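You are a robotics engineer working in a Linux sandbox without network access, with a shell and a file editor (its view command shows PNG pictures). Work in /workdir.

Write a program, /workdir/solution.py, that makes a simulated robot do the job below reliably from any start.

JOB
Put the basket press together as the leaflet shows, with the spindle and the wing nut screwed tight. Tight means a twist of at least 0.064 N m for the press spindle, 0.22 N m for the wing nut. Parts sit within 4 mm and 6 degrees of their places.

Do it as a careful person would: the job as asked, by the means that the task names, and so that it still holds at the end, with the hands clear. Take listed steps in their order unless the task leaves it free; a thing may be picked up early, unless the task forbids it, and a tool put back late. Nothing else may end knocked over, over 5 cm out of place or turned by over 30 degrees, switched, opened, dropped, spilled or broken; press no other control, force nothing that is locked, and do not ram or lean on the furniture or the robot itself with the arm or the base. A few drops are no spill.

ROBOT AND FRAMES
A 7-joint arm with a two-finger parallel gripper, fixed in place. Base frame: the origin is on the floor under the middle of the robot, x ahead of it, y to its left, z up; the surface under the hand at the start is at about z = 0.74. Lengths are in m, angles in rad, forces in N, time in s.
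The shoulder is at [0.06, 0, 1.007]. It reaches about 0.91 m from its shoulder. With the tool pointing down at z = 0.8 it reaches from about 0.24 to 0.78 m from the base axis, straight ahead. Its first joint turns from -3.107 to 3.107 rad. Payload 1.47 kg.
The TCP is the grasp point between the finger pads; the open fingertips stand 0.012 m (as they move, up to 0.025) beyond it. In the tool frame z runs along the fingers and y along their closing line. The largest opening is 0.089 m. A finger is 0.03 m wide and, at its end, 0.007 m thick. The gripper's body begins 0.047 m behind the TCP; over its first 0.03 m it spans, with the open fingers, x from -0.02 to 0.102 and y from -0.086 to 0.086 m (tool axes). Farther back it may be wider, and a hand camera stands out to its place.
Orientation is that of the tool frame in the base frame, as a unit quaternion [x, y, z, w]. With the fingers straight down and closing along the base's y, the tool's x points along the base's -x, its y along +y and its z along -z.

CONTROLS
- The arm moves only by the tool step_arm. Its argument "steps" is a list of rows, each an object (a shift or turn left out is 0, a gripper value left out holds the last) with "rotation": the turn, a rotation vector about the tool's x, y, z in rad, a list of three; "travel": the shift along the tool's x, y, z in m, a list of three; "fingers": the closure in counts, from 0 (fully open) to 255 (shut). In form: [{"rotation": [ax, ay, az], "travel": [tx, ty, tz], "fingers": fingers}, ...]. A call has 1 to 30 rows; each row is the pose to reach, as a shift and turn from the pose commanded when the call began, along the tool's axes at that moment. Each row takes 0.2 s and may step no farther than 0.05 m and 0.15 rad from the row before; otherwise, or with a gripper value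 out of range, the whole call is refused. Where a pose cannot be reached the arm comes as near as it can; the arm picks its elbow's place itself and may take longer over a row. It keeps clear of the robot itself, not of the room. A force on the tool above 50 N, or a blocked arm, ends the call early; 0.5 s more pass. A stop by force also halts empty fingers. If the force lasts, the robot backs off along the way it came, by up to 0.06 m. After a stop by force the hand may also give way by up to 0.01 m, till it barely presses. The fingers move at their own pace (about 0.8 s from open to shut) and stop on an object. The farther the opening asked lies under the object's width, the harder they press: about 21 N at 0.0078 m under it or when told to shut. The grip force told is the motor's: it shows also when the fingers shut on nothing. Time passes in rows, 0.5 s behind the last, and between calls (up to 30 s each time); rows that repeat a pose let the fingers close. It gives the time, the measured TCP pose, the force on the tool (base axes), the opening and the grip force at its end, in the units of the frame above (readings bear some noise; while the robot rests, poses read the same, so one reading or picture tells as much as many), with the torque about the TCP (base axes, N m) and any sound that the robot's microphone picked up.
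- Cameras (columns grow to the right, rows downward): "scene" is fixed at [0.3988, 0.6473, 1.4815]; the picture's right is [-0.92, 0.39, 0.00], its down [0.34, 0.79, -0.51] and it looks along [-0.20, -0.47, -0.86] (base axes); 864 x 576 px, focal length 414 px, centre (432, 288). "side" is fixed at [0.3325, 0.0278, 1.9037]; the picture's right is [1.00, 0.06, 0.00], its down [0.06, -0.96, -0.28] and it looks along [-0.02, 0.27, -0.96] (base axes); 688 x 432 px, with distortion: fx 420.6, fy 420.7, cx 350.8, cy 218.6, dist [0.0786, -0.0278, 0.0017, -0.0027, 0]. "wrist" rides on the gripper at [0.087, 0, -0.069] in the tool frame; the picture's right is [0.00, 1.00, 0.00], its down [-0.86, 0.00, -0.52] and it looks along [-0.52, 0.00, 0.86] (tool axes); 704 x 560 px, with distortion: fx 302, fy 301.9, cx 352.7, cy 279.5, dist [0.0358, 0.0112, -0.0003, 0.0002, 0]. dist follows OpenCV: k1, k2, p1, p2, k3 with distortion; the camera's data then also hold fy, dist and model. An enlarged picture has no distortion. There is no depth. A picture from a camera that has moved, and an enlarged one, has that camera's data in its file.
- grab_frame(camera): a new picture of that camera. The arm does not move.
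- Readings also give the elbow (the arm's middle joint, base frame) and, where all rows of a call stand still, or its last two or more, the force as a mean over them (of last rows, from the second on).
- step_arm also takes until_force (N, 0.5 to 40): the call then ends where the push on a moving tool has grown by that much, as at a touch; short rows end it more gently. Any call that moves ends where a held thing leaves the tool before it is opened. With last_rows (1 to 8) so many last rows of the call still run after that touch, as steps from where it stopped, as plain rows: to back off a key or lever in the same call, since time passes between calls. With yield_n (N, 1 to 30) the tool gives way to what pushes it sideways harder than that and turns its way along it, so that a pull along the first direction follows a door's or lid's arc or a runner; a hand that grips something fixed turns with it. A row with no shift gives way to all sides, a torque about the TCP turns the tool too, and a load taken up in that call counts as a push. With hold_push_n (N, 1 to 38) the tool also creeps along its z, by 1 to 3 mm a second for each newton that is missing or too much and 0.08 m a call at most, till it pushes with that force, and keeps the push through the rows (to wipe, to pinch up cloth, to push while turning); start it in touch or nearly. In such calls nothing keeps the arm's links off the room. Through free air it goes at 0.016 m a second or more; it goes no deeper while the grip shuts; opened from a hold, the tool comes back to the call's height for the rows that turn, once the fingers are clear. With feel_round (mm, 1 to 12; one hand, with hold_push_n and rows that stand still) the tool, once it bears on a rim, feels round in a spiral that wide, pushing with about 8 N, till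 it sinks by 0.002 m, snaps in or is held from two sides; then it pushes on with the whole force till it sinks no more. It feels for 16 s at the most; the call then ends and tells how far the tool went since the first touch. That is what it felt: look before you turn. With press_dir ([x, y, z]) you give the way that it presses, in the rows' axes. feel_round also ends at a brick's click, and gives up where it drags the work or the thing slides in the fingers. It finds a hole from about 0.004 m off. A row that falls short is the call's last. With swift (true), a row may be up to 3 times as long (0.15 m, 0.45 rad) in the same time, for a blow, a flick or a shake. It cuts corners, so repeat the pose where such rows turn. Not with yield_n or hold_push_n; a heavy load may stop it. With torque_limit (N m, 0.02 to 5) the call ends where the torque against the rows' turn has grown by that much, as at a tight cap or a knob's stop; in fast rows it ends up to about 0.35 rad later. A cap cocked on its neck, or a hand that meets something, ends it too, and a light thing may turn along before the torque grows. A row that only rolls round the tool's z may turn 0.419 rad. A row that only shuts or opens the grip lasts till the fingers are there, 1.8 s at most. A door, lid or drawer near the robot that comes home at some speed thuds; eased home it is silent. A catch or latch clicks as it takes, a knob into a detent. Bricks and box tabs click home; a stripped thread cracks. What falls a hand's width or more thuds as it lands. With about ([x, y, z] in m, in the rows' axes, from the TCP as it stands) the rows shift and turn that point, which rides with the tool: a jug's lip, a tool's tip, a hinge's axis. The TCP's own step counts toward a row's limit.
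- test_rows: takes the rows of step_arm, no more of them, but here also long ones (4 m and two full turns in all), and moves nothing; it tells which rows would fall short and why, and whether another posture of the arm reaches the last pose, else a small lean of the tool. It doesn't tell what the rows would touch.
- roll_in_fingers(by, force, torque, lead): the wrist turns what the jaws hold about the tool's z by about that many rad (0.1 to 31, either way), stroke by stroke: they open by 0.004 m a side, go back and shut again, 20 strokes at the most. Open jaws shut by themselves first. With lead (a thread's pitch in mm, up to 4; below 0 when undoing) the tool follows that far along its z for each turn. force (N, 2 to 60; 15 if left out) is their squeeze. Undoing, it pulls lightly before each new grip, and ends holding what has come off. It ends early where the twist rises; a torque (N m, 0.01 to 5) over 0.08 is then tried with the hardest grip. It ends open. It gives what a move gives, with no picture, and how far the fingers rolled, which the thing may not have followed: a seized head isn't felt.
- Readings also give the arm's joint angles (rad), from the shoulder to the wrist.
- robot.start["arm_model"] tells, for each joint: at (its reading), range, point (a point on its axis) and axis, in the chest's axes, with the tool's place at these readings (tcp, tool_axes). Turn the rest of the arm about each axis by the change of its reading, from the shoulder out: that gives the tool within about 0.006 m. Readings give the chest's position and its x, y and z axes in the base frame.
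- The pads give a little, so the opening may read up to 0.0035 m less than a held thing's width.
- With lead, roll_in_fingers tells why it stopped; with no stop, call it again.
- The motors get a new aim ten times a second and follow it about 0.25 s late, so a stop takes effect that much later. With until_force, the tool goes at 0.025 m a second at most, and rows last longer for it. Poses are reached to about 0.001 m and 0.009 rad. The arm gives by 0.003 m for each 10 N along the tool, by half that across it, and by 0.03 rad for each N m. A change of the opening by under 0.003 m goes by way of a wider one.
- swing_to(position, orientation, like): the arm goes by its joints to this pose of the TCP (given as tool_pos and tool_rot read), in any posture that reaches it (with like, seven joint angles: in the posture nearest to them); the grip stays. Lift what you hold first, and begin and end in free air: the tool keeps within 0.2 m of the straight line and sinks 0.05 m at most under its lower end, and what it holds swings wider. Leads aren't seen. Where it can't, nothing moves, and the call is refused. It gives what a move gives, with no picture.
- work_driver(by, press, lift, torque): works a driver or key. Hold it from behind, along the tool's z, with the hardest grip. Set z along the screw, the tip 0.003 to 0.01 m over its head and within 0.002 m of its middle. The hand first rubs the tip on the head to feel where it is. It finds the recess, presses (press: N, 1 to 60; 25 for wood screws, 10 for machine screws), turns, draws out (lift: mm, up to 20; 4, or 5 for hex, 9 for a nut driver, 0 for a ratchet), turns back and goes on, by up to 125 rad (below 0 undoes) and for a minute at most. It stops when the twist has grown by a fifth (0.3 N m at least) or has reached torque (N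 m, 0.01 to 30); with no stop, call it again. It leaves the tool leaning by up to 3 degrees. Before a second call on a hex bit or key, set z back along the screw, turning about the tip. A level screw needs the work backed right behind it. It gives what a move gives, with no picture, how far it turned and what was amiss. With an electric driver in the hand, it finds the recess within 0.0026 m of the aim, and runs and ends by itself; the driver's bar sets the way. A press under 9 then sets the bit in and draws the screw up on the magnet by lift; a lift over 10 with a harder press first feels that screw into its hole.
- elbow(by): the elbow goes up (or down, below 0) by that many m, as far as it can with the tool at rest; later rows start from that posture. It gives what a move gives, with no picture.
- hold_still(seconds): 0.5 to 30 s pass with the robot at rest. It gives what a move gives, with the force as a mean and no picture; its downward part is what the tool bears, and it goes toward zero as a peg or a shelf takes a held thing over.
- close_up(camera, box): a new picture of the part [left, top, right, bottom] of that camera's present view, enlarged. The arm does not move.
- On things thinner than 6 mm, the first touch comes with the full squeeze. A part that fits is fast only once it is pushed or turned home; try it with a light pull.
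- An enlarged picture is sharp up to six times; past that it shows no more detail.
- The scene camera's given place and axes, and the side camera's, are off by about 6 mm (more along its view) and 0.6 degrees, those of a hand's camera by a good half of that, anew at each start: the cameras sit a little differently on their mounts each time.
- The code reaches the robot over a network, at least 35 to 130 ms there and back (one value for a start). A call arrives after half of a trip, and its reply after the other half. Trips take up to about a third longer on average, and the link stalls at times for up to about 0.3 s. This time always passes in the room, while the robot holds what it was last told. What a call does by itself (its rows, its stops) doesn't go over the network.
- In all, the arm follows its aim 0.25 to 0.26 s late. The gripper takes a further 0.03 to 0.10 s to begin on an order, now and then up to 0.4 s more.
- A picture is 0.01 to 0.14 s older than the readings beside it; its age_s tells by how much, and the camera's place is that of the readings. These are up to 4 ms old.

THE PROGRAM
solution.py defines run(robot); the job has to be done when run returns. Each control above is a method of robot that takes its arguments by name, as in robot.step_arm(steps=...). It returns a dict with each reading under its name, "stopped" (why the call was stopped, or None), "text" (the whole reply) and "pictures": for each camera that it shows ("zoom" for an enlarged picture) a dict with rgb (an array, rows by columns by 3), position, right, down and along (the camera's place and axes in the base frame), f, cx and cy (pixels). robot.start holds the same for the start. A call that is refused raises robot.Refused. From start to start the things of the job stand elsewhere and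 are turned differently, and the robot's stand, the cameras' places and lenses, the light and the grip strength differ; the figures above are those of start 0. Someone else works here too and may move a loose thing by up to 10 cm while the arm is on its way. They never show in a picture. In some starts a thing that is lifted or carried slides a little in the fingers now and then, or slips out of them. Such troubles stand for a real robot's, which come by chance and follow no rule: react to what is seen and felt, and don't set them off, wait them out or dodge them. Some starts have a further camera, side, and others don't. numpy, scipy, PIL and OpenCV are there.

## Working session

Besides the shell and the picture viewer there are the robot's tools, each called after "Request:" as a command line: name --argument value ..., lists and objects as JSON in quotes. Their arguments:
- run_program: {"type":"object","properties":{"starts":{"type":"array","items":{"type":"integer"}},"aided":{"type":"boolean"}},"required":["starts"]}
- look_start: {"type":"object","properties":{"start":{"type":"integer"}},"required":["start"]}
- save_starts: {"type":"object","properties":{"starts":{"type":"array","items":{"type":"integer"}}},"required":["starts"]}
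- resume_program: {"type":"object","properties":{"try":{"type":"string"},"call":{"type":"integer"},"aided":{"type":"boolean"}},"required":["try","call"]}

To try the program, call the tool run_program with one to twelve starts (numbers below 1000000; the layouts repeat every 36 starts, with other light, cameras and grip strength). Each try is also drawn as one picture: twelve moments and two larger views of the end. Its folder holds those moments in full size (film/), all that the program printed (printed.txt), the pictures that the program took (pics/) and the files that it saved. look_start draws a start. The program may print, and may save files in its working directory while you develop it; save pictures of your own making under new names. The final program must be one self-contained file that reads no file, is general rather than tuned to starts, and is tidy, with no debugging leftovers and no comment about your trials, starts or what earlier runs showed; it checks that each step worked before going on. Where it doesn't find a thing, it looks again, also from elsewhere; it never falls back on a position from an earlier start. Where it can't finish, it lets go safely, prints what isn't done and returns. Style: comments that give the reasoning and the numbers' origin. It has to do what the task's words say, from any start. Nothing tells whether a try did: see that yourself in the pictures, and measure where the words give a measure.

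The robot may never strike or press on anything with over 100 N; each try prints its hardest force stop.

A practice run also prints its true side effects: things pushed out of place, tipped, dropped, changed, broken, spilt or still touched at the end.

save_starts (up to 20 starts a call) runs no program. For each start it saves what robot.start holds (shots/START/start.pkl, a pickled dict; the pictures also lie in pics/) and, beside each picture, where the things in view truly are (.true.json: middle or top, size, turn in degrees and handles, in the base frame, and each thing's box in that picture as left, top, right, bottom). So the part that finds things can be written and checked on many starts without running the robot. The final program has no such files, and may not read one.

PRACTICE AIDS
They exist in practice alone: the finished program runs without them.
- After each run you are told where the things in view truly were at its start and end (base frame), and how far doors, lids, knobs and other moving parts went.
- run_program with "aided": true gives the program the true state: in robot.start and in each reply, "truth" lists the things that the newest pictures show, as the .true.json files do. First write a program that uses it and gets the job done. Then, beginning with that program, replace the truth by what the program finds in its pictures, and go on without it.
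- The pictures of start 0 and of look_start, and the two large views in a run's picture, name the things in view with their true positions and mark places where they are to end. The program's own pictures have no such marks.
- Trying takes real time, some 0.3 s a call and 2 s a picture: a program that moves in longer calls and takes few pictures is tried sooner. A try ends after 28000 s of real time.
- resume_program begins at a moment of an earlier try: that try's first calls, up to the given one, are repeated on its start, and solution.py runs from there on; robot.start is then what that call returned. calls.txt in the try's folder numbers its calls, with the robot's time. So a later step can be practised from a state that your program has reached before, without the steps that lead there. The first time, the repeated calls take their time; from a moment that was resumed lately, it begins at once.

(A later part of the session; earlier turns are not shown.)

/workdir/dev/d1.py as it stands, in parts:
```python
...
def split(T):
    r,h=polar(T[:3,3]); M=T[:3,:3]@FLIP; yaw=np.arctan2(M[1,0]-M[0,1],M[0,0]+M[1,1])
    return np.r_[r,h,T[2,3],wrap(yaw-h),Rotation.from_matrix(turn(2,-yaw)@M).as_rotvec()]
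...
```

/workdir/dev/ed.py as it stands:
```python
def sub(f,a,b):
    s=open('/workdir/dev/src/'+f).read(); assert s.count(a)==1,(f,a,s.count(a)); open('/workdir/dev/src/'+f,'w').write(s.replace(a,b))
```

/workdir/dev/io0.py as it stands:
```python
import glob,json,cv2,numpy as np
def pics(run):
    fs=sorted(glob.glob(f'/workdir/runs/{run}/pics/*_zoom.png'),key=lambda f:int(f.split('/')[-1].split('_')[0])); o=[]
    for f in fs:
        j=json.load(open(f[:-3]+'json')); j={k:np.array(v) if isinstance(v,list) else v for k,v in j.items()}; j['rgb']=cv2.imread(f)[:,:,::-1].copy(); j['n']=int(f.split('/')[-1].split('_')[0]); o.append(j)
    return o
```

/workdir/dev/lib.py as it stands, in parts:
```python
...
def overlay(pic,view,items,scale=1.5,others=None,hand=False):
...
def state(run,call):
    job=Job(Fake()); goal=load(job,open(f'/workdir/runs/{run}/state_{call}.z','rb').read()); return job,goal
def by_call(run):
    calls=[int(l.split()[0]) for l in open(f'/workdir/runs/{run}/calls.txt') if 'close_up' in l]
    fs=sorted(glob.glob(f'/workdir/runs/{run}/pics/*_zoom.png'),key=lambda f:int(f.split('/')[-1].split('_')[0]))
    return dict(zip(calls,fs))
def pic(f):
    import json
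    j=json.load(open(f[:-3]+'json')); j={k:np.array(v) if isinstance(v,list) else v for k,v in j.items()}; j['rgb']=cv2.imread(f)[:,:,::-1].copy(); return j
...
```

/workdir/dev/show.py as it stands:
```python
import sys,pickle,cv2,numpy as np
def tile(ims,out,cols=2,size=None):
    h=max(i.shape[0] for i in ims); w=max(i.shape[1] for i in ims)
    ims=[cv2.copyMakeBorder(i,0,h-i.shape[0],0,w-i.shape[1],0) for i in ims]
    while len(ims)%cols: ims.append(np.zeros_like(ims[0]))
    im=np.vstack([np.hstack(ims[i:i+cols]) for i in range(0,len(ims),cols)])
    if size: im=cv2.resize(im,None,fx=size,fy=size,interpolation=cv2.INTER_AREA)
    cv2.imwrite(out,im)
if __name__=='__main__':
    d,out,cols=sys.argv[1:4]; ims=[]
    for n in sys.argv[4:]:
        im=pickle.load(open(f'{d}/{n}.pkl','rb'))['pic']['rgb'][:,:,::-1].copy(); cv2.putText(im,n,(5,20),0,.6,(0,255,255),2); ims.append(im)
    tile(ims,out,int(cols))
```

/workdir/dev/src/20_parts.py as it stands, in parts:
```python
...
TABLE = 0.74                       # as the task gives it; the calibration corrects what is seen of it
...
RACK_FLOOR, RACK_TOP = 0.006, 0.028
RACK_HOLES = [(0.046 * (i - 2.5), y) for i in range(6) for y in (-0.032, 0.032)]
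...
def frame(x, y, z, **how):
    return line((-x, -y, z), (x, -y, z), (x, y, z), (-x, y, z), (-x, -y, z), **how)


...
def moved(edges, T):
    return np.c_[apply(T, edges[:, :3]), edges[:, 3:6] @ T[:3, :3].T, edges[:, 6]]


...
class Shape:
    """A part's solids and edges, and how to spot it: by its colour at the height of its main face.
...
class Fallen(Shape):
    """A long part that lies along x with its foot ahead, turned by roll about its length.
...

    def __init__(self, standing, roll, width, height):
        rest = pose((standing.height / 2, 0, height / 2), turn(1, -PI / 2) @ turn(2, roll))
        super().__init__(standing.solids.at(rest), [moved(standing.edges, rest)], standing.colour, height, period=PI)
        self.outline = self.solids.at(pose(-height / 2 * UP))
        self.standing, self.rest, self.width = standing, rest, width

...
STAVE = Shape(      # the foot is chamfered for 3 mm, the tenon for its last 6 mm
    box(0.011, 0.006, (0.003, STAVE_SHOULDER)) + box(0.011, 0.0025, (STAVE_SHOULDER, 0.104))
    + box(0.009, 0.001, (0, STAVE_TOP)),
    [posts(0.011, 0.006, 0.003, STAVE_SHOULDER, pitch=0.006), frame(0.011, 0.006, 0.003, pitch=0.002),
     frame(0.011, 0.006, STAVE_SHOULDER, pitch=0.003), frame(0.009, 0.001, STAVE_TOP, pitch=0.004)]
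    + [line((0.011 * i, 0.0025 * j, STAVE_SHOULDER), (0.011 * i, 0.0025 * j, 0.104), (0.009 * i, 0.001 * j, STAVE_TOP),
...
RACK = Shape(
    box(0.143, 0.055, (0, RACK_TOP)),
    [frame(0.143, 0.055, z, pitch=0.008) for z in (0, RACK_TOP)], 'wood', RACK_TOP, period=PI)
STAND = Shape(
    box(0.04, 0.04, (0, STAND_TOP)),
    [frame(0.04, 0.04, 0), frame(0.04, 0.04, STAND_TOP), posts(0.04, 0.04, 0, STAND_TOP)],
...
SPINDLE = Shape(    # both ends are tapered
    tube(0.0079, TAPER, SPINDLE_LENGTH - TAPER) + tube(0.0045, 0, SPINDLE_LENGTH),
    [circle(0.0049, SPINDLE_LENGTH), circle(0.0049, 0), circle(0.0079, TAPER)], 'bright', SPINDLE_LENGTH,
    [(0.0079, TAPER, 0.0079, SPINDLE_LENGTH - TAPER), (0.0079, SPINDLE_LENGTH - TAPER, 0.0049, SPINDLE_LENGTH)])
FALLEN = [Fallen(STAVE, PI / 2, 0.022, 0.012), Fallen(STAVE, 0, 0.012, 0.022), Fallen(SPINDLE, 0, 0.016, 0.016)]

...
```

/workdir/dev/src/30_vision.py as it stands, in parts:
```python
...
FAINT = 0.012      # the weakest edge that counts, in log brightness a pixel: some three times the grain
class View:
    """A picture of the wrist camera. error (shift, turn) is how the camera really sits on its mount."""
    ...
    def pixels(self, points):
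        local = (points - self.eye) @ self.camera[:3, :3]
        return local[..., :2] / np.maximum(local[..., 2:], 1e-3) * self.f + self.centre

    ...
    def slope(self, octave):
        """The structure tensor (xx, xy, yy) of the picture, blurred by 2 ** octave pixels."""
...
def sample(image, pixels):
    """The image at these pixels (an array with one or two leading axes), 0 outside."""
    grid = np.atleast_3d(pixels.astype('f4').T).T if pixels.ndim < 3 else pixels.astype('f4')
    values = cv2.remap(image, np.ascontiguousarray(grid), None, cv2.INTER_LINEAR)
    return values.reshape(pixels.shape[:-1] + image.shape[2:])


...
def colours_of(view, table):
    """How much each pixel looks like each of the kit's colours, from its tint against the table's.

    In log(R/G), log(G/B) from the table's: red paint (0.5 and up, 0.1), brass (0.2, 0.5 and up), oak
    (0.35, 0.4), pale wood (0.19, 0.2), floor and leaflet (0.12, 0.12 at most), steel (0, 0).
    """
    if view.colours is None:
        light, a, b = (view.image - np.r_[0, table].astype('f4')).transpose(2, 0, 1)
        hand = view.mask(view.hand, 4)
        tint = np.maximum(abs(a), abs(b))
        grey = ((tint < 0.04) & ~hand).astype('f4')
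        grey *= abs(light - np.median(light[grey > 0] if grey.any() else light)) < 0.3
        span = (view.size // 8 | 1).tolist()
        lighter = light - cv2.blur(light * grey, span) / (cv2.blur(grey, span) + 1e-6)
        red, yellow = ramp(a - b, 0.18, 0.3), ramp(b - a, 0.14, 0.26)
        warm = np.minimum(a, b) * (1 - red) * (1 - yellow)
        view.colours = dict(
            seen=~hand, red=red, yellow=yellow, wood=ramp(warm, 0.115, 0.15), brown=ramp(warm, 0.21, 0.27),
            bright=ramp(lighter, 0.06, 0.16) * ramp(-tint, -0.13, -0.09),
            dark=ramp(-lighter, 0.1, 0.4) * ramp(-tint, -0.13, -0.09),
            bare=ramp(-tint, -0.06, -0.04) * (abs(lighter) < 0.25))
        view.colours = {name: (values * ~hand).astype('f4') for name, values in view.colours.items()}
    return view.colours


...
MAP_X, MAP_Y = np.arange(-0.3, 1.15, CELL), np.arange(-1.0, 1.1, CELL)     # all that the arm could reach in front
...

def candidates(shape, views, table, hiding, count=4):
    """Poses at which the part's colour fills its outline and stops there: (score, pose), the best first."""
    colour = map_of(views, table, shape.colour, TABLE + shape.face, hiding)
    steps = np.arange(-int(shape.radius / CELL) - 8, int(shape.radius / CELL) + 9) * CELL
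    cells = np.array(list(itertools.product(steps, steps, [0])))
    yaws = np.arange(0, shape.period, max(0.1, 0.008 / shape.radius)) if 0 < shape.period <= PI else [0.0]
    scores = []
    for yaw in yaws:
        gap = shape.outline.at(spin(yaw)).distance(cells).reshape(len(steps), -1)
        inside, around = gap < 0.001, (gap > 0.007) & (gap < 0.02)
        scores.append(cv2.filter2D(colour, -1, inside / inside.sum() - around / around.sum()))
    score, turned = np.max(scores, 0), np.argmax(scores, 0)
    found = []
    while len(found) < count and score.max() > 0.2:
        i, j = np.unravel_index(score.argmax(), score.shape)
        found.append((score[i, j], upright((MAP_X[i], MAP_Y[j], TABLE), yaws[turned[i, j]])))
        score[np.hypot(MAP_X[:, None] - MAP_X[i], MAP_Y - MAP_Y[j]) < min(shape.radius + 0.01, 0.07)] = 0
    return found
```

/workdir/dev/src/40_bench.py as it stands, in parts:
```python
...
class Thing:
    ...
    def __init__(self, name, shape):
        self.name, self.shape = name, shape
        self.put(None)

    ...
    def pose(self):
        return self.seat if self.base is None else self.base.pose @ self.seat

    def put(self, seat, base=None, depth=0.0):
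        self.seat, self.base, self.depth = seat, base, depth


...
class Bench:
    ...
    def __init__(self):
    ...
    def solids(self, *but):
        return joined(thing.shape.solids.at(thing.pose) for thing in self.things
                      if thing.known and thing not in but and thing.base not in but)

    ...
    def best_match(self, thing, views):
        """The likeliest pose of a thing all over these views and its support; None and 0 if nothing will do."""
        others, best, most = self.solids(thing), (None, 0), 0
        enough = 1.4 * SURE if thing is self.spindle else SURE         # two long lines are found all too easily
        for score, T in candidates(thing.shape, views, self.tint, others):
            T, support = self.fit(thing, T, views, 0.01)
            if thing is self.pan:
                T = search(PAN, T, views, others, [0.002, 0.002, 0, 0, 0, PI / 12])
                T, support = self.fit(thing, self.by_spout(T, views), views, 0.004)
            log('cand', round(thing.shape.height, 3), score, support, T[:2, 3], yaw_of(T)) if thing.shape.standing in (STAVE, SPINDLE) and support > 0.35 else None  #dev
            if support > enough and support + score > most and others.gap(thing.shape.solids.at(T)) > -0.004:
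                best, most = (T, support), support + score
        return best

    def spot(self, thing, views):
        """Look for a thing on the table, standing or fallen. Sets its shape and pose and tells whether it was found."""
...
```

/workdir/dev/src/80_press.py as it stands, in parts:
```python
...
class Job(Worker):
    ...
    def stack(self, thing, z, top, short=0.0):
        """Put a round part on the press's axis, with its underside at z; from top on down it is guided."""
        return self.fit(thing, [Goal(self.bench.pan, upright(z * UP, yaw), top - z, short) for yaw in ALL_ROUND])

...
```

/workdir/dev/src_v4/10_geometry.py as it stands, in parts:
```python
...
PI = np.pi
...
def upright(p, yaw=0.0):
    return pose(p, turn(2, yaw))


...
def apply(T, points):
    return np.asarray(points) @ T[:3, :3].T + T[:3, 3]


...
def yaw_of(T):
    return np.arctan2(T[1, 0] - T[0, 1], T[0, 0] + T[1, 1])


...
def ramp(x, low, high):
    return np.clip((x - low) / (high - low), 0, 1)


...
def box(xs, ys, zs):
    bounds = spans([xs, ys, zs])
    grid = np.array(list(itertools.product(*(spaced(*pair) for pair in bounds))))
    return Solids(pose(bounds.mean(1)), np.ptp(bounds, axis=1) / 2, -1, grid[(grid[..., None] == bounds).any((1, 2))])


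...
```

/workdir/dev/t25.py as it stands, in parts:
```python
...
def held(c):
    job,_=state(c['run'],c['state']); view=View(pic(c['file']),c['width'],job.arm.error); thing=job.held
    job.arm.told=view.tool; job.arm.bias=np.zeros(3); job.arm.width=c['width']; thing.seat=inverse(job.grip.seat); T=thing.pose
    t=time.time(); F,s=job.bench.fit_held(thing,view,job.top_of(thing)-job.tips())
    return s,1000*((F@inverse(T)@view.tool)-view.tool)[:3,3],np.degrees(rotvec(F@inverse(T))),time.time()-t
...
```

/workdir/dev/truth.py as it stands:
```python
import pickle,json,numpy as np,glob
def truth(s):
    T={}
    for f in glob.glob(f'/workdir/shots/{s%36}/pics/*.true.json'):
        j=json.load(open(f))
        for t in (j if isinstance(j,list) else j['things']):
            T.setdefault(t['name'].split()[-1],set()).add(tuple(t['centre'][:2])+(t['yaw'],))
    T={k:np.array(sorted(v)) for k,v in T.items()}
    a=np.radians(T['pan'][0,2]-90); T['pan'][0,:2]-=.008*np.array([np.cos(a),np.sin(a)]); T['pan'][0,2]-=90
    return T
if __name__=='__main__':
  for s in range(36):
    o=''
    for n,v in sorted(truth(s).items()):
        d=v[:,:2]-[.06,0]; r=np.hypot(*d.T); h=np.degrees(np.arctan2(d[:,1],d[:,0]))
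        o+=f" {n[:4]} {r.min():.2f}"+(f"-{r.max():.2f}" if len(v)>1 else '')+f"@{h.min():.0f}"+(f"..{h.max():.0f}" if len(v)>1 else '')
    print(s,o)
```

Request:
run_program --starts '[23,5,12,26]'

```text
start 23: the program ran to its end; ended at 546 s after 340 calls; force stops 0; side effects: none; picture: runs/022_start23/film.png
truly, at the start (base frame, m): press pan middle [0.491, 0.046, 0.773], turned -73.0 degrees; oak stave middle [0.461, 0.454, 0.801], turned -94.0 degrees; oak stave middle [0.458, 0.409, 0.801], turned -94.0 degrees; oak stave middle [0.455, 0.363, 0.801], turned -94.0 degrees; oak stave middle [0.452, 0.317, 0.801], turned -94.0 degrees; oak stave middle [0.449, 0.271, 0.801], turned -94.0 degrees; oak stave middle [0.446, 0.225, 0.801], turned -94.0 degrees; oak stave middle [0.525, 0.45, 0.801], turned -94.0 degrees; oak stave middle [0.522, 0.404, 0.801], turned -94.0 degrees; oak stave middle [0.519, 0.359, 0.801], turned -94.0 degrees; oak stave middle [0.516, 0.313, 0.801], turned -94.0 degrees; oak stave middle [0.513, 0.267, 0.801], turned -94.0 degrees; oak stave middle [0.51, 0.221, 0.801], turned -94.0 degrees; press hoop middle [0.763, 0.297, 0.747], turned 76.0 degrees; drain disc middle [0.656, -0.352, 0.752], turned 163.0 degrees; press follower middle [0.667, -0.198, 0.777], turned -100.0 degrees
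truly, at the end (base frame, m): press pan middle [0.491, 0.046, 0.773], turned -73.0 degrees; oak stave middle [0.485, -0.012, 0.84], turned 167.0 degrees; oak stave middle [0.481, 0.107, 0.84], turned -163.0 degrees; oak stave middle [0.516, -0.012, 0.84], turned -163.0 degrees; oak stave middle [0.544, 0.005, 0.84], turned -133.0 degrees; oak stave middle [0.559, 0.033, 0.84], turned -103.0 degrees; oak stave middle [0.559, 0.066, 0.84], turned 107.0 degrees; oak stave middle [0.456, 0.003, 0.84], turned 137.0 degrees; oak stave middle [0.454, 0.09, 0.84], turned -133.0 degrees; oak stave middle [0.551, 0.172, 0.746], turned -22.0 degrees; oak stave middle [0.61, -0.316, 0.746], turned 96.0 degrees; oak stave middle [0.514, 0.108, 0.84], turned 167.0 degrees; oak stave middle [0.541, 0.093, 0.84], turned 137.0 degrees; press hoop middle [0.763, 0.297, 0.747], turned 76.0 degrees; drain disc middle [0.499, 0.047, 0.797], turned -168.0 degrees; press follower middle [0.667, -0.198, 0.777], turned -100.0 degrees
the drain disc: the fingers missed the drain disc
the drain disc: the drain disc has moved
stave 7: dropped on purpose
stave 8: dropped on purpose
stave 11: the stave doesn't go down
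stave 11: the stave doesn't go down
Stopped: the stave sits in the fingers so that it can't be set down. Not done: stave 11, stave 12, the hoop, the follower, the spindle, tightening the spindle, the lower block, the upper block, the washer, the wing nut, tightening the wing nut, the last look.

start 5: the program ran to its end; ended at 617 s after 351 calls; force stops 0; side effects: none; picture: runs/022_start5/film.png
truly, at the start (base frame, m): press pan middle [0.521, 0.263, 0.773], turned -37.0 degrees; oak stave middle [0.108, 0.421, 0.801], turned -51.0 degrees; oak stave middle [0.137, 0.385, 0.801], turned -51.0 degrees; oak stave middle [0.166, 0.349, 0.801], turned -51.0 degrees; oak stave middle [0.195, 0.313, 0.801], turned -51.0 degrees; oak stave middle [0.223, 0.277, 0.801], turned -51.0 degrees; oak stave middle [0.252, 0.241, 0.801], turned -51.0 degrees; oak stave middle [0.158, 0.461, 0.801], turned -51.0 degrees; oak stave middle [0.187, 0.425, 0.801], turned -51.0 degrees; oak stave middle [0.216, 0.389, 0.801], turned -51.0 degrees; oak stave middle [0.245, 0.353, 0.801], turned -51.0 degrees; oak stave middle [0.273, 0.317, 0.801], turned -51.0 degrees; oak stave middle [0.302, 0.281, 0.801], turned -51.0 degrees; press hoop middle [0.375, 0.473, 0.747], turned -107.0 degrees; drain disc middle [0.873, -0.05, 0.752], turned -163.0 degrees; press follower middle [0.788, 0.069, 0.777], turned -131.0 degrees
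truly, at the end (base frame, m): press pan middle [0.521, 0.263, 0.773], turned -37.0 degrees; oak stave middle [0.477, 0.307, 0.84], turned -127.0 degrees; oak stave middle [0.575, 0.232, 0.84], turned -127.0 degrees; oak stave middle [0.588, 0.262, 0.84], turned -97.0 degrees; oak stave middle [0.563, 0.319, 0.84], turned 143.0 degrees; oak stave middle [0.489, 0.22, 0.84], turned -37.0 degrees; oak stave middle [0.583, 0.293, 0.84], turned -67.0 degrees; oak stave middle [0.465, 0.277, 0.84], turned -98.0 degrees; oak stave middle [0.519, 0.208, 0.84], turned 173.0 degrees; oak stave middle [0.55, 0.212, 0.84], turned -157.0 degrees; oak stave middle [0.502, 0.326, 0.84], turned -157.0 degrees; oak stave middle [0.083, 0.454, 0.773], turned 128.0 degrees; oak stave middle [0.534, 0.331, 0.84], turned 173.0 degrees; press hoop middle [0.375, 0.473, 0.747], turned -107.0 degrees; drain disc middle [0.527, 0.27, 0.797], turned -125.0 degrees; press follower middle [0.788, 0.069, 0.777], turned -131.0 degrees
stave 2: dropped on purpose
stave 5: dropped on purpose
stave 12: the stave doesn't go down
stave 12: the stave doesn't go down
Stopped: the stave sits in the fingers so that it can't be set down. Not done: stave 12, the hoop, the follower, the spindle, tightening the spindle, the lower block, the upper block, the washer, the wing nut, tightening the wing nut, the last look.

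start 12: the program ran to its end; ended at 792 s after 490 calls; force stops 0; side effects: none; picture: runs/022_start12/film.png
truly, at the start (base frame, m): press pan middle [0.523, 0.264, 0.773], turned -45.0 degrees; oak stave middle [0.146, 0.454, 0.801], turned -60.0 degrees; oak stave middle [0.17, 0.415, 0.801], turned -60.0 degrees; oak stave middle [0.193, 0.375, 0.801], turned -60.0 degrees; oak stave middle [0.216, 0.335, 0.801], turned -60.0 degrees; oak stave middle [0.239, 0.296, 0.801], turned -60.0 degrees; oak stave middle [0.263, 0.256, 0.801], turned -60.0 degrees; oak stave middle [0.202, 0.487, 0.801], turned -60.0 degrees; oak stave middle [0.225, 0.447, 0.801], turned -60.0 degrees; oak stave middle [0.248, 0.407, 0.801], turned -60.0 degrees; oak stave middle [0.271, 0.368, 0.801], turned -60.0 degrees; oak stave middle [0.295, 0.328, 0.801], turned -60.0 degrees; oak stave middle [0.318, 0.288, 0.801], turned -60.0 degrees; press hoop middle [0.37, 0.548, 0.747], turned -32.0 degrees; drain disc middle [0.811, 0.032, 0.752], turned 29.0 degrees; press follower middle [0.685, 0.134, 0.777], turned 145.0 degrees
truly, at the end (base frame, m): press pan middle [0.523, 0.264, 0.773], turned -45.0 degrees; oak stave middle [0.485, 0.313, 0.84], turned -135.0 degrees; oak stave middle [0.512, 0.33, 0.84], turned -165.0 degrees; oak stave middle [0.588, 0.253, 0.84], turned -105.0 degrees; oak stave middle [0.485, 0.225, 0.84], turned 135.0 degrees; oak stave middle [0.589, 0.285, 0.84], turned -75.0 degrees; oak stave middle [0.469, 0.253, 0.84], turned -75.0 degrees; oak stave middle [0.469, 0.285, 0.84], turned -105.0 degrees; oak stave middle [0.513, 0.21, 0.84], turned 165.0 degrees; oak stave middle [0.545, 0.21, 0.84], turned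 -165.0 degrees; oak stave middle [0.573, 0.225, 0.84], turned -135.0 degrees; oak stave middle [0.545, 0.329, 0.84], turned 165.0 degrees; oak stave middle [0.573, 0.313, 0.84], turned 135.0 degrees; press hoop middle [0.529, 0.27, 0.886], turned 135.0 degrees; drain disc middle [0.529, 0.27, 0.797], turned 59.0 degrees; press follower middle [0.527, 0.271, 0.846], turned 150.0 degrees
stave 1: dropped on purpose
stave 2: dropped on purpose
stave 11: the stave doesn't go down
stave 12: the stave doesn't go down
stave 12: the stave doesn't go down
the spindle: dropped on purpose
Stopped: the spindle is nowhere to be seen. Not done: the spindle, tightening the spindle, the lower block, the upper block, the washer, the wing nut, tightening the wing nut, the last look.

start 26: the program ran to its end; ended at 727 s after 443 calls; force stops 0; side effects: none; picture: runs/022_start26/film.png
truly, at the start (base frame, m): press pan middle [0.511, 0.101, 0.773], turned -41.0 degrees; oak stave middle [0.172, 0.378, 0.801], turned -28.0 degrees; oak stave middle [0.212, 0.357, 0.801], turned -28.0 degrees; oak stave middle [0.253, 0.335, 0.801], turned -28.0 degrees; oak stave middle [0.293, 0.313, 0.801], turned -28.0 degrees; oak stave middle [0.334, 0.292, 0.801], turned -28.0 degrees; oak stave middle [0.374, 0.27, 0.801], turned -28.0 degrees; oak stave middle [0.202, 0.435, 0.801], turned -28.0 degrees; oak stave middle [0.242, 0.413, 0.801], turned -28.0 degrees; oak stave middle [0.283, 0.391, 0.801], turned -28.0 degrees; oak stave middle [0.323, 0.37, 0.801], turned -28.0 degrees; oak stave middle [0.364, 0.348, 0.801], turned -28.0 degrees; oak stave middle [0.405, 0.326, 0.801], turned -28.0 degrees; press hoop middle [0.549, 0.494, 0.747], turned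 -127.0 degrees; drain disc middle [0.821, -0.072, 0.752], turned 31.0 degrees; press follower middle [0.646, 0.297, 0.777], turned -131.0 degrees
truly, at the end (base frame, m): press pan middle [0.511, 0.101, 0.773], turned -41.0 degrees; oak stave middle [0.562, 0.066, 0.84], turned -131.0 degrees; oak stave middle [0.576, 0.095, 0.84], turned -101.0 degrees; oak stave middle [0.574, 0.127, 0.84], turned -71.0 degrees; oak stave middle [0.557, 0.154, 0.84], turned -41.0 degrees; oak stave middle [0.528, 0.168, 0.84], turned -11.0 degrees; oak stave middle [0.536, 0.048, 0.84], turned 19.0 degrees; oak stave middle [0.469, 0.148, 0.84], turned -131.0 degrees; oak stave middle [0.455, 0.119, 0.84], turned 79.0 degrees; oak stave middle [0.496, 0.166, 0.84], turned 18.0 degrees; oak stave middle [0.504, 0.046, 0.84], turned -12.0 degrees; oak stave middle [0.457, 0.087, 0.84], turned -71.0 degrees; oak stave middle [0.475, 0.06, 0.84], turned -42.0 degrees; press hoop middle [0.516, 0.107, 0.886], turned 139.0 degrees; drain disc middle [0.516, 0.108, 0.797], turned 49.0 degrees; press follower middle [0.517, 0.108, 0.846], turned -174.0 degrees
stave 8: dropped on purpose
stave 10: dropped on purpose
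stave 11: the stave doesn't go down
stave 11: the stave doesn't go down
stave 12: the stave doesn't go down
the spindle: dropped on purpose
Stopped: the spindle is nowhere to be seen. Not done: the spindle, tightening the spindle, the lower block, the upper block, the washer, the wing nut, tightening the wing nut, the last look.
```

```bash
cd /workdir; sed -n '/== step stave 11/,$p' runs/022_start23/log.txt | cut -c1-230 | head -70; sed -n '/DROP spindle/,$p' runs/022_start26/log.txt | cut -c1-200 | head -30;  sed -n '/DROP spindle/,$p' runs/022_start12/log.txt | cut -c1-200 | head -30
```

```text
[285 483] == step stave 11 q [ 0.6 -0.3 -0.6  2.3 -0.2  1.1  0.9]
[285 483] take stave [ 0.587 -0.07   0.74 ] pick [ 0.55  -0.121  0.767  0.319  0.     0.     0.   ] place [ 0.594 -0.118  0.767  0.118  0.     0.    -0.   ] None
[288 488] ends 7 1 6.79 0.83
[288 488] track stave 0.84 [ 0.819 -0.408] 0.00
[293 495] gripped 22.10 [-0.722 -0.641  0.407] [-0.6, -0.3, -0.7] 23.40
[294 496] way 0.78 0.82 0.82
[296 497] in hand stave 0.89 [-0.174  0.024  0.361] [ 0.044 -0.229 -0.273] 22.10
[301 503] lowered True -0.36 [1.096 0.002] [-0.8, 0.0, 0.5]
[304 506] ends 7 1 6.77 0.34
[304 506] track stave 0.89 [ 0.582 -0.968] 0.00
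[304 506] measure stave 0.89 [ 0.049 -0.014  0.67 ] [-0.089  0.482  0.011]
[304 506] == step stave 11 q [ 0.3  0.7 -0.6  1.7  0.4  0.9 -0.4]
[304 506] take stave [ 0.631 -0.071  0.74 ] pick [ 0.581 -0.122  0.771  0.124 -0.     0.49   0.   ] place [ 0.479  0.481  0.808 -0.541  0.    -1.081 -0.   ] rack
[307 509] ends 7 1 6.88 1.57
[307 509] track stave 0.86 [0.12  0.053] 0.00
[312 516] gripped 22.10 [-0.805  0.102  0.453] [-0.2, 0.0, 0.2] 22.80
[313 517] way 0.78 0.95 0.98 0.99 0.99 0.99 0.99
[315 522] in hand stave 0.75 [-0.418  0.119  0.134] [-0.019 -0.232  0.007] 22.10
[315 522] track rack 0.93 [-0.3  5. ] -0.00
[320 528] lowered True 21.98 [-0.64   0.556] [-0.6, 0.1, 1.1]
[321 529] pushed None 21.88 [0.872 0.653] [-1.0, -1.3, 8.1]
[322 529] in hand stave 0.72 [ 0.456  0.089 -0.109] [-0.038 -0.407 -0.123] 22.10
[322 529] MISHAP stave 11 the stave doesn't go down 22.10 [0.484 0.227 0.829] [-1.0, -1.3, 8.1]
[322 529] == mishap q [ 0.7  0.2  0.1  2.5 -2.1  0.8  2.7]
[325 531] == step stave 11 q [ 0.7  0.1  0.1  2.6 -2.1  0.8  2.7]
[325 531] way 0.85 0.86
[327 532] in hand stave 0.74 [-0.099 -0.064 -0.017] [ 0.02  -0.277  0.062] 22.10
[327 532] track rack 0.93 [-0.148 -1.658] -0.00
[332 537] lowered True 21.90 [0.331 0.255] [-0.2, 0.4, 1.9]
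[333 539] pushed None 21.68 [ 1.07  -0.067] [-0.8, -1.0, 7.3]
[334 539] in hand stave 0.75 [ 0.352  0.075 -0.196] [-0.017 -0.682 -0.071] 22.10
[334 539] MISHAP stave 11 the stave doesn't go down 22.10 [0.485 0.225 0.828] [-0.8, -1.0, 7.3]
[334 539] == mishap q [ 0.7  0.2  0.1  2.5 -2.1  0.9  2.8]
[337 541] == step stave 11 q [ 0.7  0.1  0.1  2.6 -2.1  0.8  2.7]
[425 700] DROP spindle [0.57  0.275 0.74 ] 2.15
[428 704] MISHAP the spindle dropped on purpose 0.00 [0.497 0.384 0.956] [0.3, -0.5, -0.1]
[428 704] == mishap q [ 1.5  0.6 -0.6  1.5 -0.5  1.3  0.2]
[433 709] cand 0.02 0.61 0.51 [0.985 0.102] 2.33
[433 709] cand 0.02 0.60 0.42 [0.852 0.397] 0.76
[433 709] cand 0.02 0.54 0.35 [1.134 0.031] 3.04
[433 709] cand 0.02 0.50 0.48 [0.929 0.16 ] 2.34
[435 711] cand 0.02 0.61 0.46 [0.985 0.102] 2.33
[435 711] cand 0.02 0.57 0.39 [0.846 0.391] 0.76
[435 711] cand 0.02 0.54 0.35 [1.134 0.031] 3.04
[435 711] cand 0.02 0.52 0.46 [0.895 0.195] 2.33
[437 714] cand 0.02 0.63 0.39 [0.928 0.16 ] 2.36
[439 718] cand 0.20 0.72 0.42 [0.787 0.332] 0.00
[439 718] cand 0.02 0.63 0.35 [0.928 0.161] 2.36
[439 718] cand 0.02 0.55 0.46 [0.857 0.412] 0.79
[441 722] cand 0.02 0.53 0.36 [0.85 0.27] 2.34
[472 764] DROP spindle [0.435 0.455 0.74 ] 2.79
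[475 769] MISHAP the spindle dropped on purpose 0.00 [0.31  0.497 0.955] [-0.7, -0.1, 0.9]
[475 769] == mishap q [ 1.4  0.3 -0.   1.9 -1.   1.2  0.6]
[480 773] cand 0.02 0.51 0.42 [0.897 0.291] -3.11
[480 773] cand 0.02 0.41 0.37 [0.851 0.356] 0.77
[482 776] cand 0.02 0.51 0.42 [0.897 0.291] -3.11
[482 776] cand 0.02 0.41 0.37 [0.851 0.356] 0.77
[484 779] cand 0.02 0.63 0.46 [1.002 0.078] 2.35
[484 779] cand 0.02 0.55 0.43 [0.95  0.132] 2.35
[484 779] cand 0.02 0.50 0.44 [0.855 0.359] 0.78
[486 783] cand 0.02 0.63 0.46 [1.002 0.078] 2.35
[486 783] cand 0.02 0.55 0.43 [0.95  0.132] 2.35
[486 783] cand 0.02 0.50 0.44 [0.855 0.359] 0.78
```

```bash
cd /workdir/dev; python3 - <<'E'
from lib import *
job,goal=state('022_start23',[int(f.split('_')[-1][:-2]) for f in glob.glob('/workdir/runs/022_start23/state_31[6-9].z')][0]); b=job.bench
m=by_call('022_start23'); ims=[]
for c in (315,322):
    v=View(pic(m[c]),.022,job.arm.error); ims.append(overlay(pic(m[c]),v,[(STAVE,v.tool@job.held.seat),(RACK,b.rack.pose)]+[(Shape(box(.01,.01,.01),[frame(.0132,.0082,0,pitch=.002)],'',0),b.rack.pose@pose((*h,RACK_TOP))) for h in RACK_HOLES],1))
for run,cs in (('022_start26',(430,433)),('022_start12',(477,480))):
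    m=by_call(run); print(sorted(m)[-8:]); ims+=[cv2.imread(m[c]) for c in cs if c in m]
tile(ims,'a.jpg',3,0.9)
E
```

```text
[414, 417, 430, 433, 435, 437, 439, 441]
[460, 463, 477, 480, 482, 484, 486, 488]
```

View /workdir/dev/a.jpg

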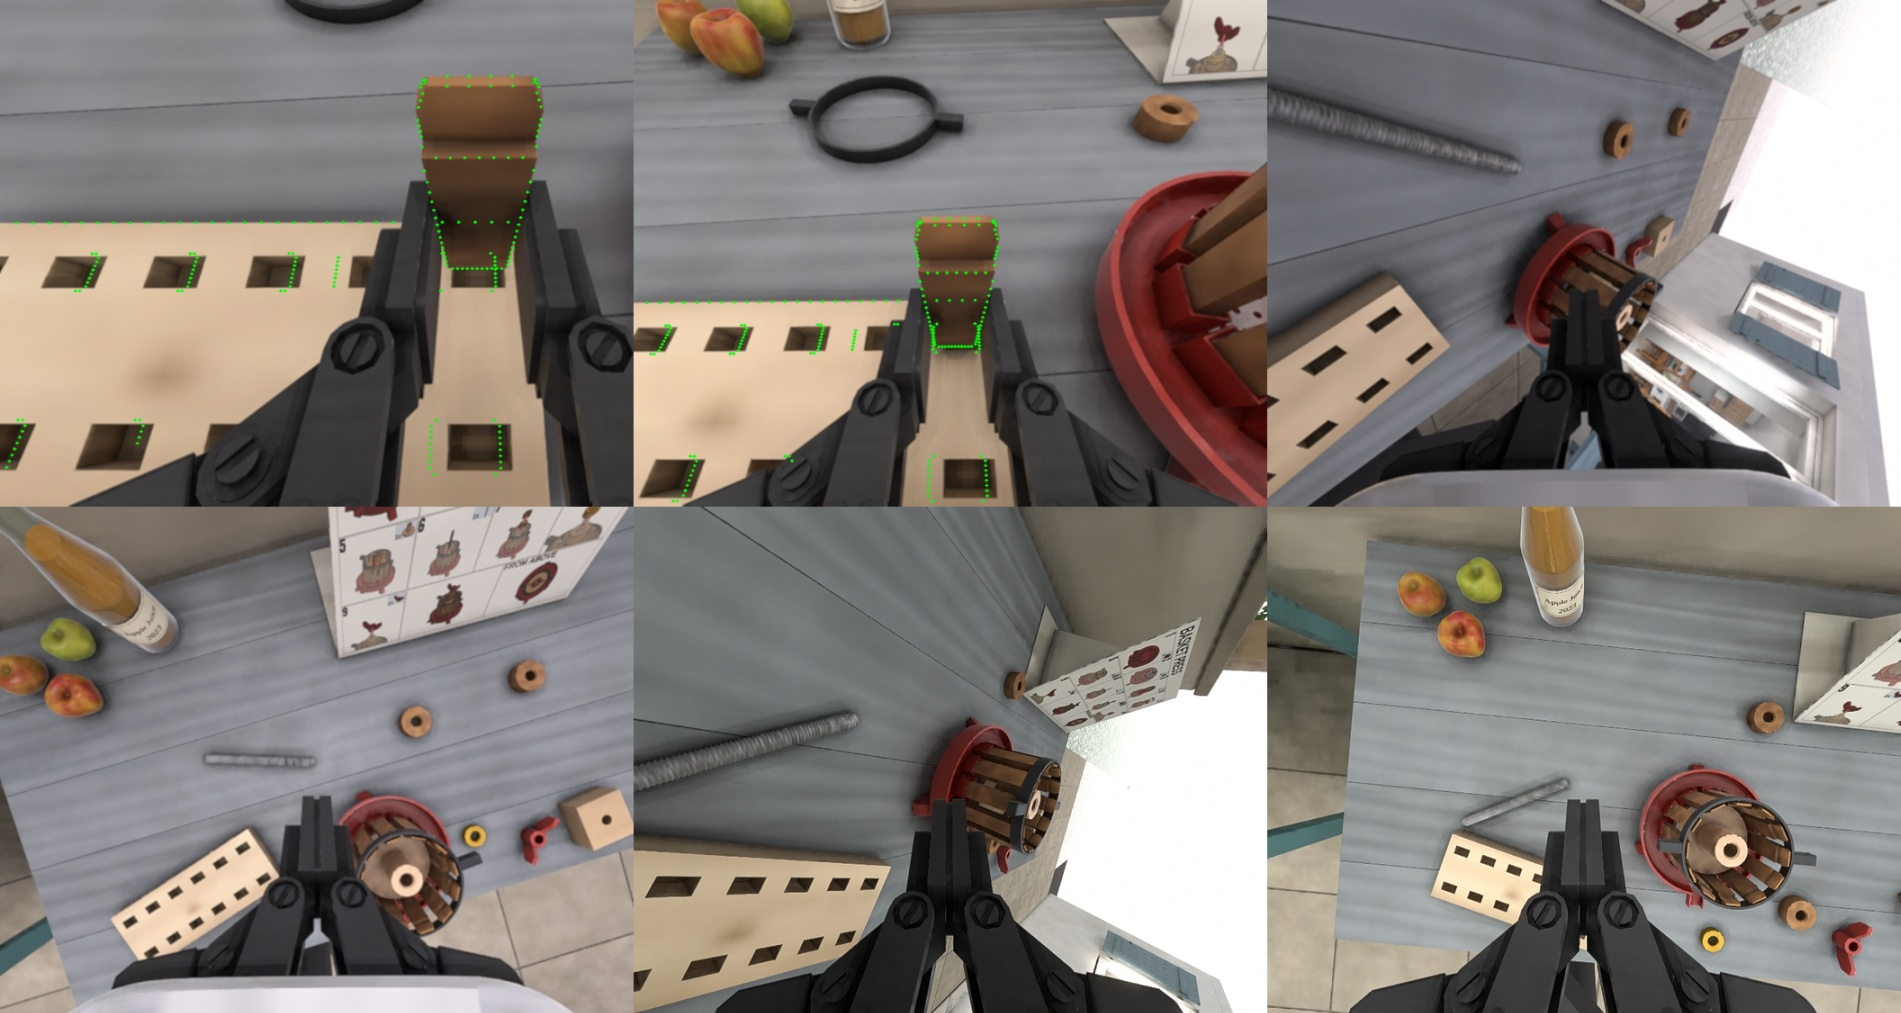

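```bash
cd /workdir/dev; cat > t28.py <<'E'
from lib import *
ims=[]
for run,st,c in (('022_start26',425,433),('022_start23',285,315),('022_start23',285,327)):
    sts=sorted(int(f.split('_')[-1][:-2]) for f in glob.glob(f'/workdir/runs/{run}/state_*.z')); job,_=state(run,max(s for s in sts if s<=st)); b=job.bench
    m=by_call(run); v=View(pic(m[c]),.022,job.arm.error)
    gx=np.linspace(-.15,.15,1500); gy=np.linspace(.06,-.06,600); pts=apply(b.rack.pose,np.stack(np.meshgrid(gx,gy,[RACK_TOP]),-1).reshape(600,1500,3))
    im=sample(pic(m[c])['rgb'][:,:,::-1].astype('f4'),v.pixels(pts)).astype('u1')
    for x,y in RACK_HOLES: cv2.rectangle(im,(int((x-.0132+.15)*5000),int((.06-y-.0082)*5000)),(int((x+.0132+.15)*5000),int((.06-y+.0082)*5000)),(0,255,0),1)
    ims.append(im)
tile(ims,'a.jpg',1,0.8)
E
python3 t28.py
```

```text
(no output)
```

View /workdir/dev/a.jpg

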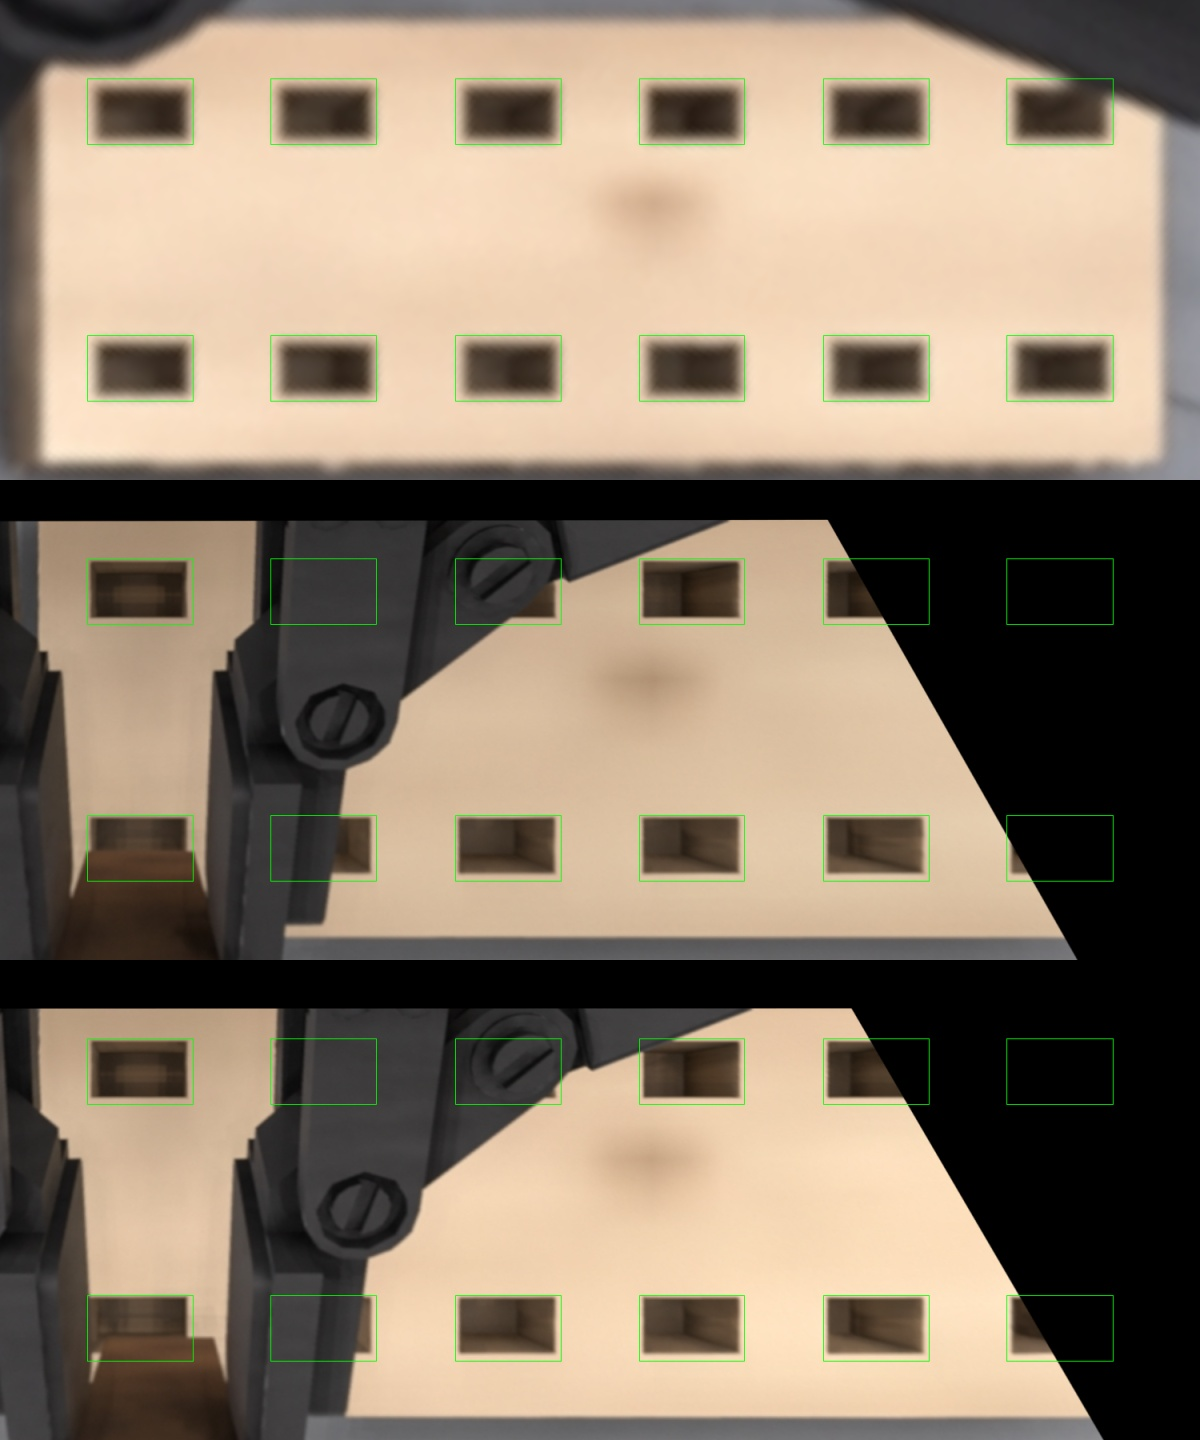

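```bash
cd /workdir/dev; python3 - <<'E'
from ed import sub
sub('20_parts.py',"""    [frame(0.143, 0.055, z, pitch=0.008) for z in (0, RACK_TOP)], 'wood', RACK_TOP, period=PI)""",
"""    [frame(0.143, 0.055, z, pitch=0.008) for z in (0, RACK_TOP)]
    + [moved(frame(0.012, 0.007, RACK_TOP, pitch=0.006), pose((*hole, 0))) for hole in RACK_HOLES],
    'wood', RACK_TOP, period=PI)""")
sub('20_parts.py',"def __init__(self, standing, roll, width, height):","def __init__(self, standing, roll, width, height, colour):")
sub('20_parts.py',"[moved(standing.edges, rest)], standing.colour, height","[moved(standing.edges, rest)], colour, height")
sub('20_parts.py',"FALLEN = [Fallen(STAVE, PI / 2, 0.022, 0.012), Fallen(STAVE, 0, 0.012, 0.022), Fallen(SPINDLE, 0, 0.016, 0.016)]",
"FALLEN = [Fallen(STAVE, PI / 2, 0.022, 0.012, 'brown'), Fallen(STAVE, 0, 0.012, 0.022, 'brown'),\n          Fallen(SPINDLE, 0, 0.016, 0.016, 'rough')]")
sub('30_vision.py',"""            bare=ramp""","""            rough=ramp(np.sqrt(view.slope(0)[..., ::2].sum(2)), FAINT, 2.5 * FAINT) * ramp(-tint, -0.13, -0.09),
            bare=ramp""")
sub('30_vision.py',"def candidates(shape, views, table, hiding, count=4):","def candidates(shape, views, table, hiding, likely, count=4):")
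sub('30_vision.py',"""stops there: (score, pose), the best first.\"\"\"""","""stops there: (score, pose), the best first.

    likely weighs the map's cells.
    \"\"\"""")
sub('30_vision.py',"score, turned = np.max(scores, 0), np.argmax(scores, 0)","score, turned = np.max(scores, 0) * likely, np.argmax(scores, 0)")
sub('40_bench.py',"""        for score, T in candidates(thing.shape, views, self.tint, others):""",
"""        # Once the table has been mapped, what seems to lie off it counts for less.
        likely = 1 if self.table is None else cv2.resize(0.5 + 0.5 * (self.table > 0), (len(MAP_Y), len(MAP_X)))
        for score, T in candidates(thing.shape, views, self.tint, others, likely):""")
E
cat > t29.py <<'E'
from lib import *
def log(*a): print('   ',*[np.round(x,3) if not isinstance(x,str) else x for x in a])
import lib; lib.log=log
ims=[]
for run,st,cs in (('022_start26',428,(433,435,437)),('022_start12',475,(480,482,484))):
    job,_=state(run,st); b=job.bench; sp=b.spindle; sp.put(upright((.5,0,TABLE))); m=by_call(run)
    V={c:View(pic(m[c]),0,job.arm.error) for c in cs}
    for k in range(3):
        t0=time.time(); ok=b.spot(sp,[V[c] for c in cs[max(0,k-1):k+1]]); print(run,cs[k],ok,sp.shape.height,sp.pose[:3,3],yaw_of(sp.pose),time.time()-t0)
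    c=cs[0]; im=overlay(pic(m[c]),V[c],[(sp.shape,sp.pose)],3,b.solids(sp)); u=(V[c].pixels(sp.pose[:3,3])*3).astype(int); ims.append(im[max(0,u[1]-280):u[1]+280,max(0,u[0]-350):u[0]+350])
    ims.append(cv2.cvtColor((colours_of(V[c],b.tint)['rough']*255).astype('u1'),cv2.COLOR_GRAY2BGR))
tile(ims,'a.jpg',2)
E
python3 t29.py
```

```text
    cand 0.016 0.797 0.501 [0.983 0.102] 2.326
    cand 0.016 0.784 0.479 [0.931 0.158] 2.326
    cand 0.016 0.753 0.431 [0.871 0.221] 2.333
    cand 0.016 0.669 0.504 [0.835 0.265] 2.247
022_start26 433 False 0.196 [0.5  0.   0.74] 0.0 0.8609087467193604
    cand 0.016 0.782 0.464 [0.984 0.103] 2.327
    cand 0.016 0.777 0.46 [0.931 0.157] 2.331
    cand 0.016 0.762 0.434 [0.87  0.221] 2.328
    cand 0.016 0.693 0.432 [0.822 0.272] 2.334
022_start26 435 False 0.196 [0.5  0.   0.74] 0.0 0.9847302436828613
    cand 0.016 0.845 0.365 [0.942 0.15 ] 2.328
    cand 0.016 0.749 0.436 [0.835 0.265] 2.305
    cand 0.016 0.573 0.51 [0.55  0.376] 2.046
022_start26 437 False 0.196 [0.5  0.   0.74] 0.0 0.9875357151031494
    cand 0.016 0.7 0.424 [0.831 0.234] 2.405
    cand 0.016 0.535 0.644 [0.32  0.493] 2.831
022_start12 480 False 0.196 [0.5  0.   0.74] 0.0 0.8303492069244385
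    cand 0.016 0.701 0.511 [0.82  0.244] 2.368
022_start12 482 False 0.196 [0.5  0.   0.74] 0.0 0.9406650066375732
    cand 0.016 0.783 0.413 [0.987 0.094] 2.348
    cand 0.016 0.722 0.376 [0.914 0.168] 2.347
    cand 0.016 0.712 0.447 [0.853 0.228] 2.299
022_start12 484 False 0.196 [0.5  0.   0.74] 0.0 0.8723526000976562
```

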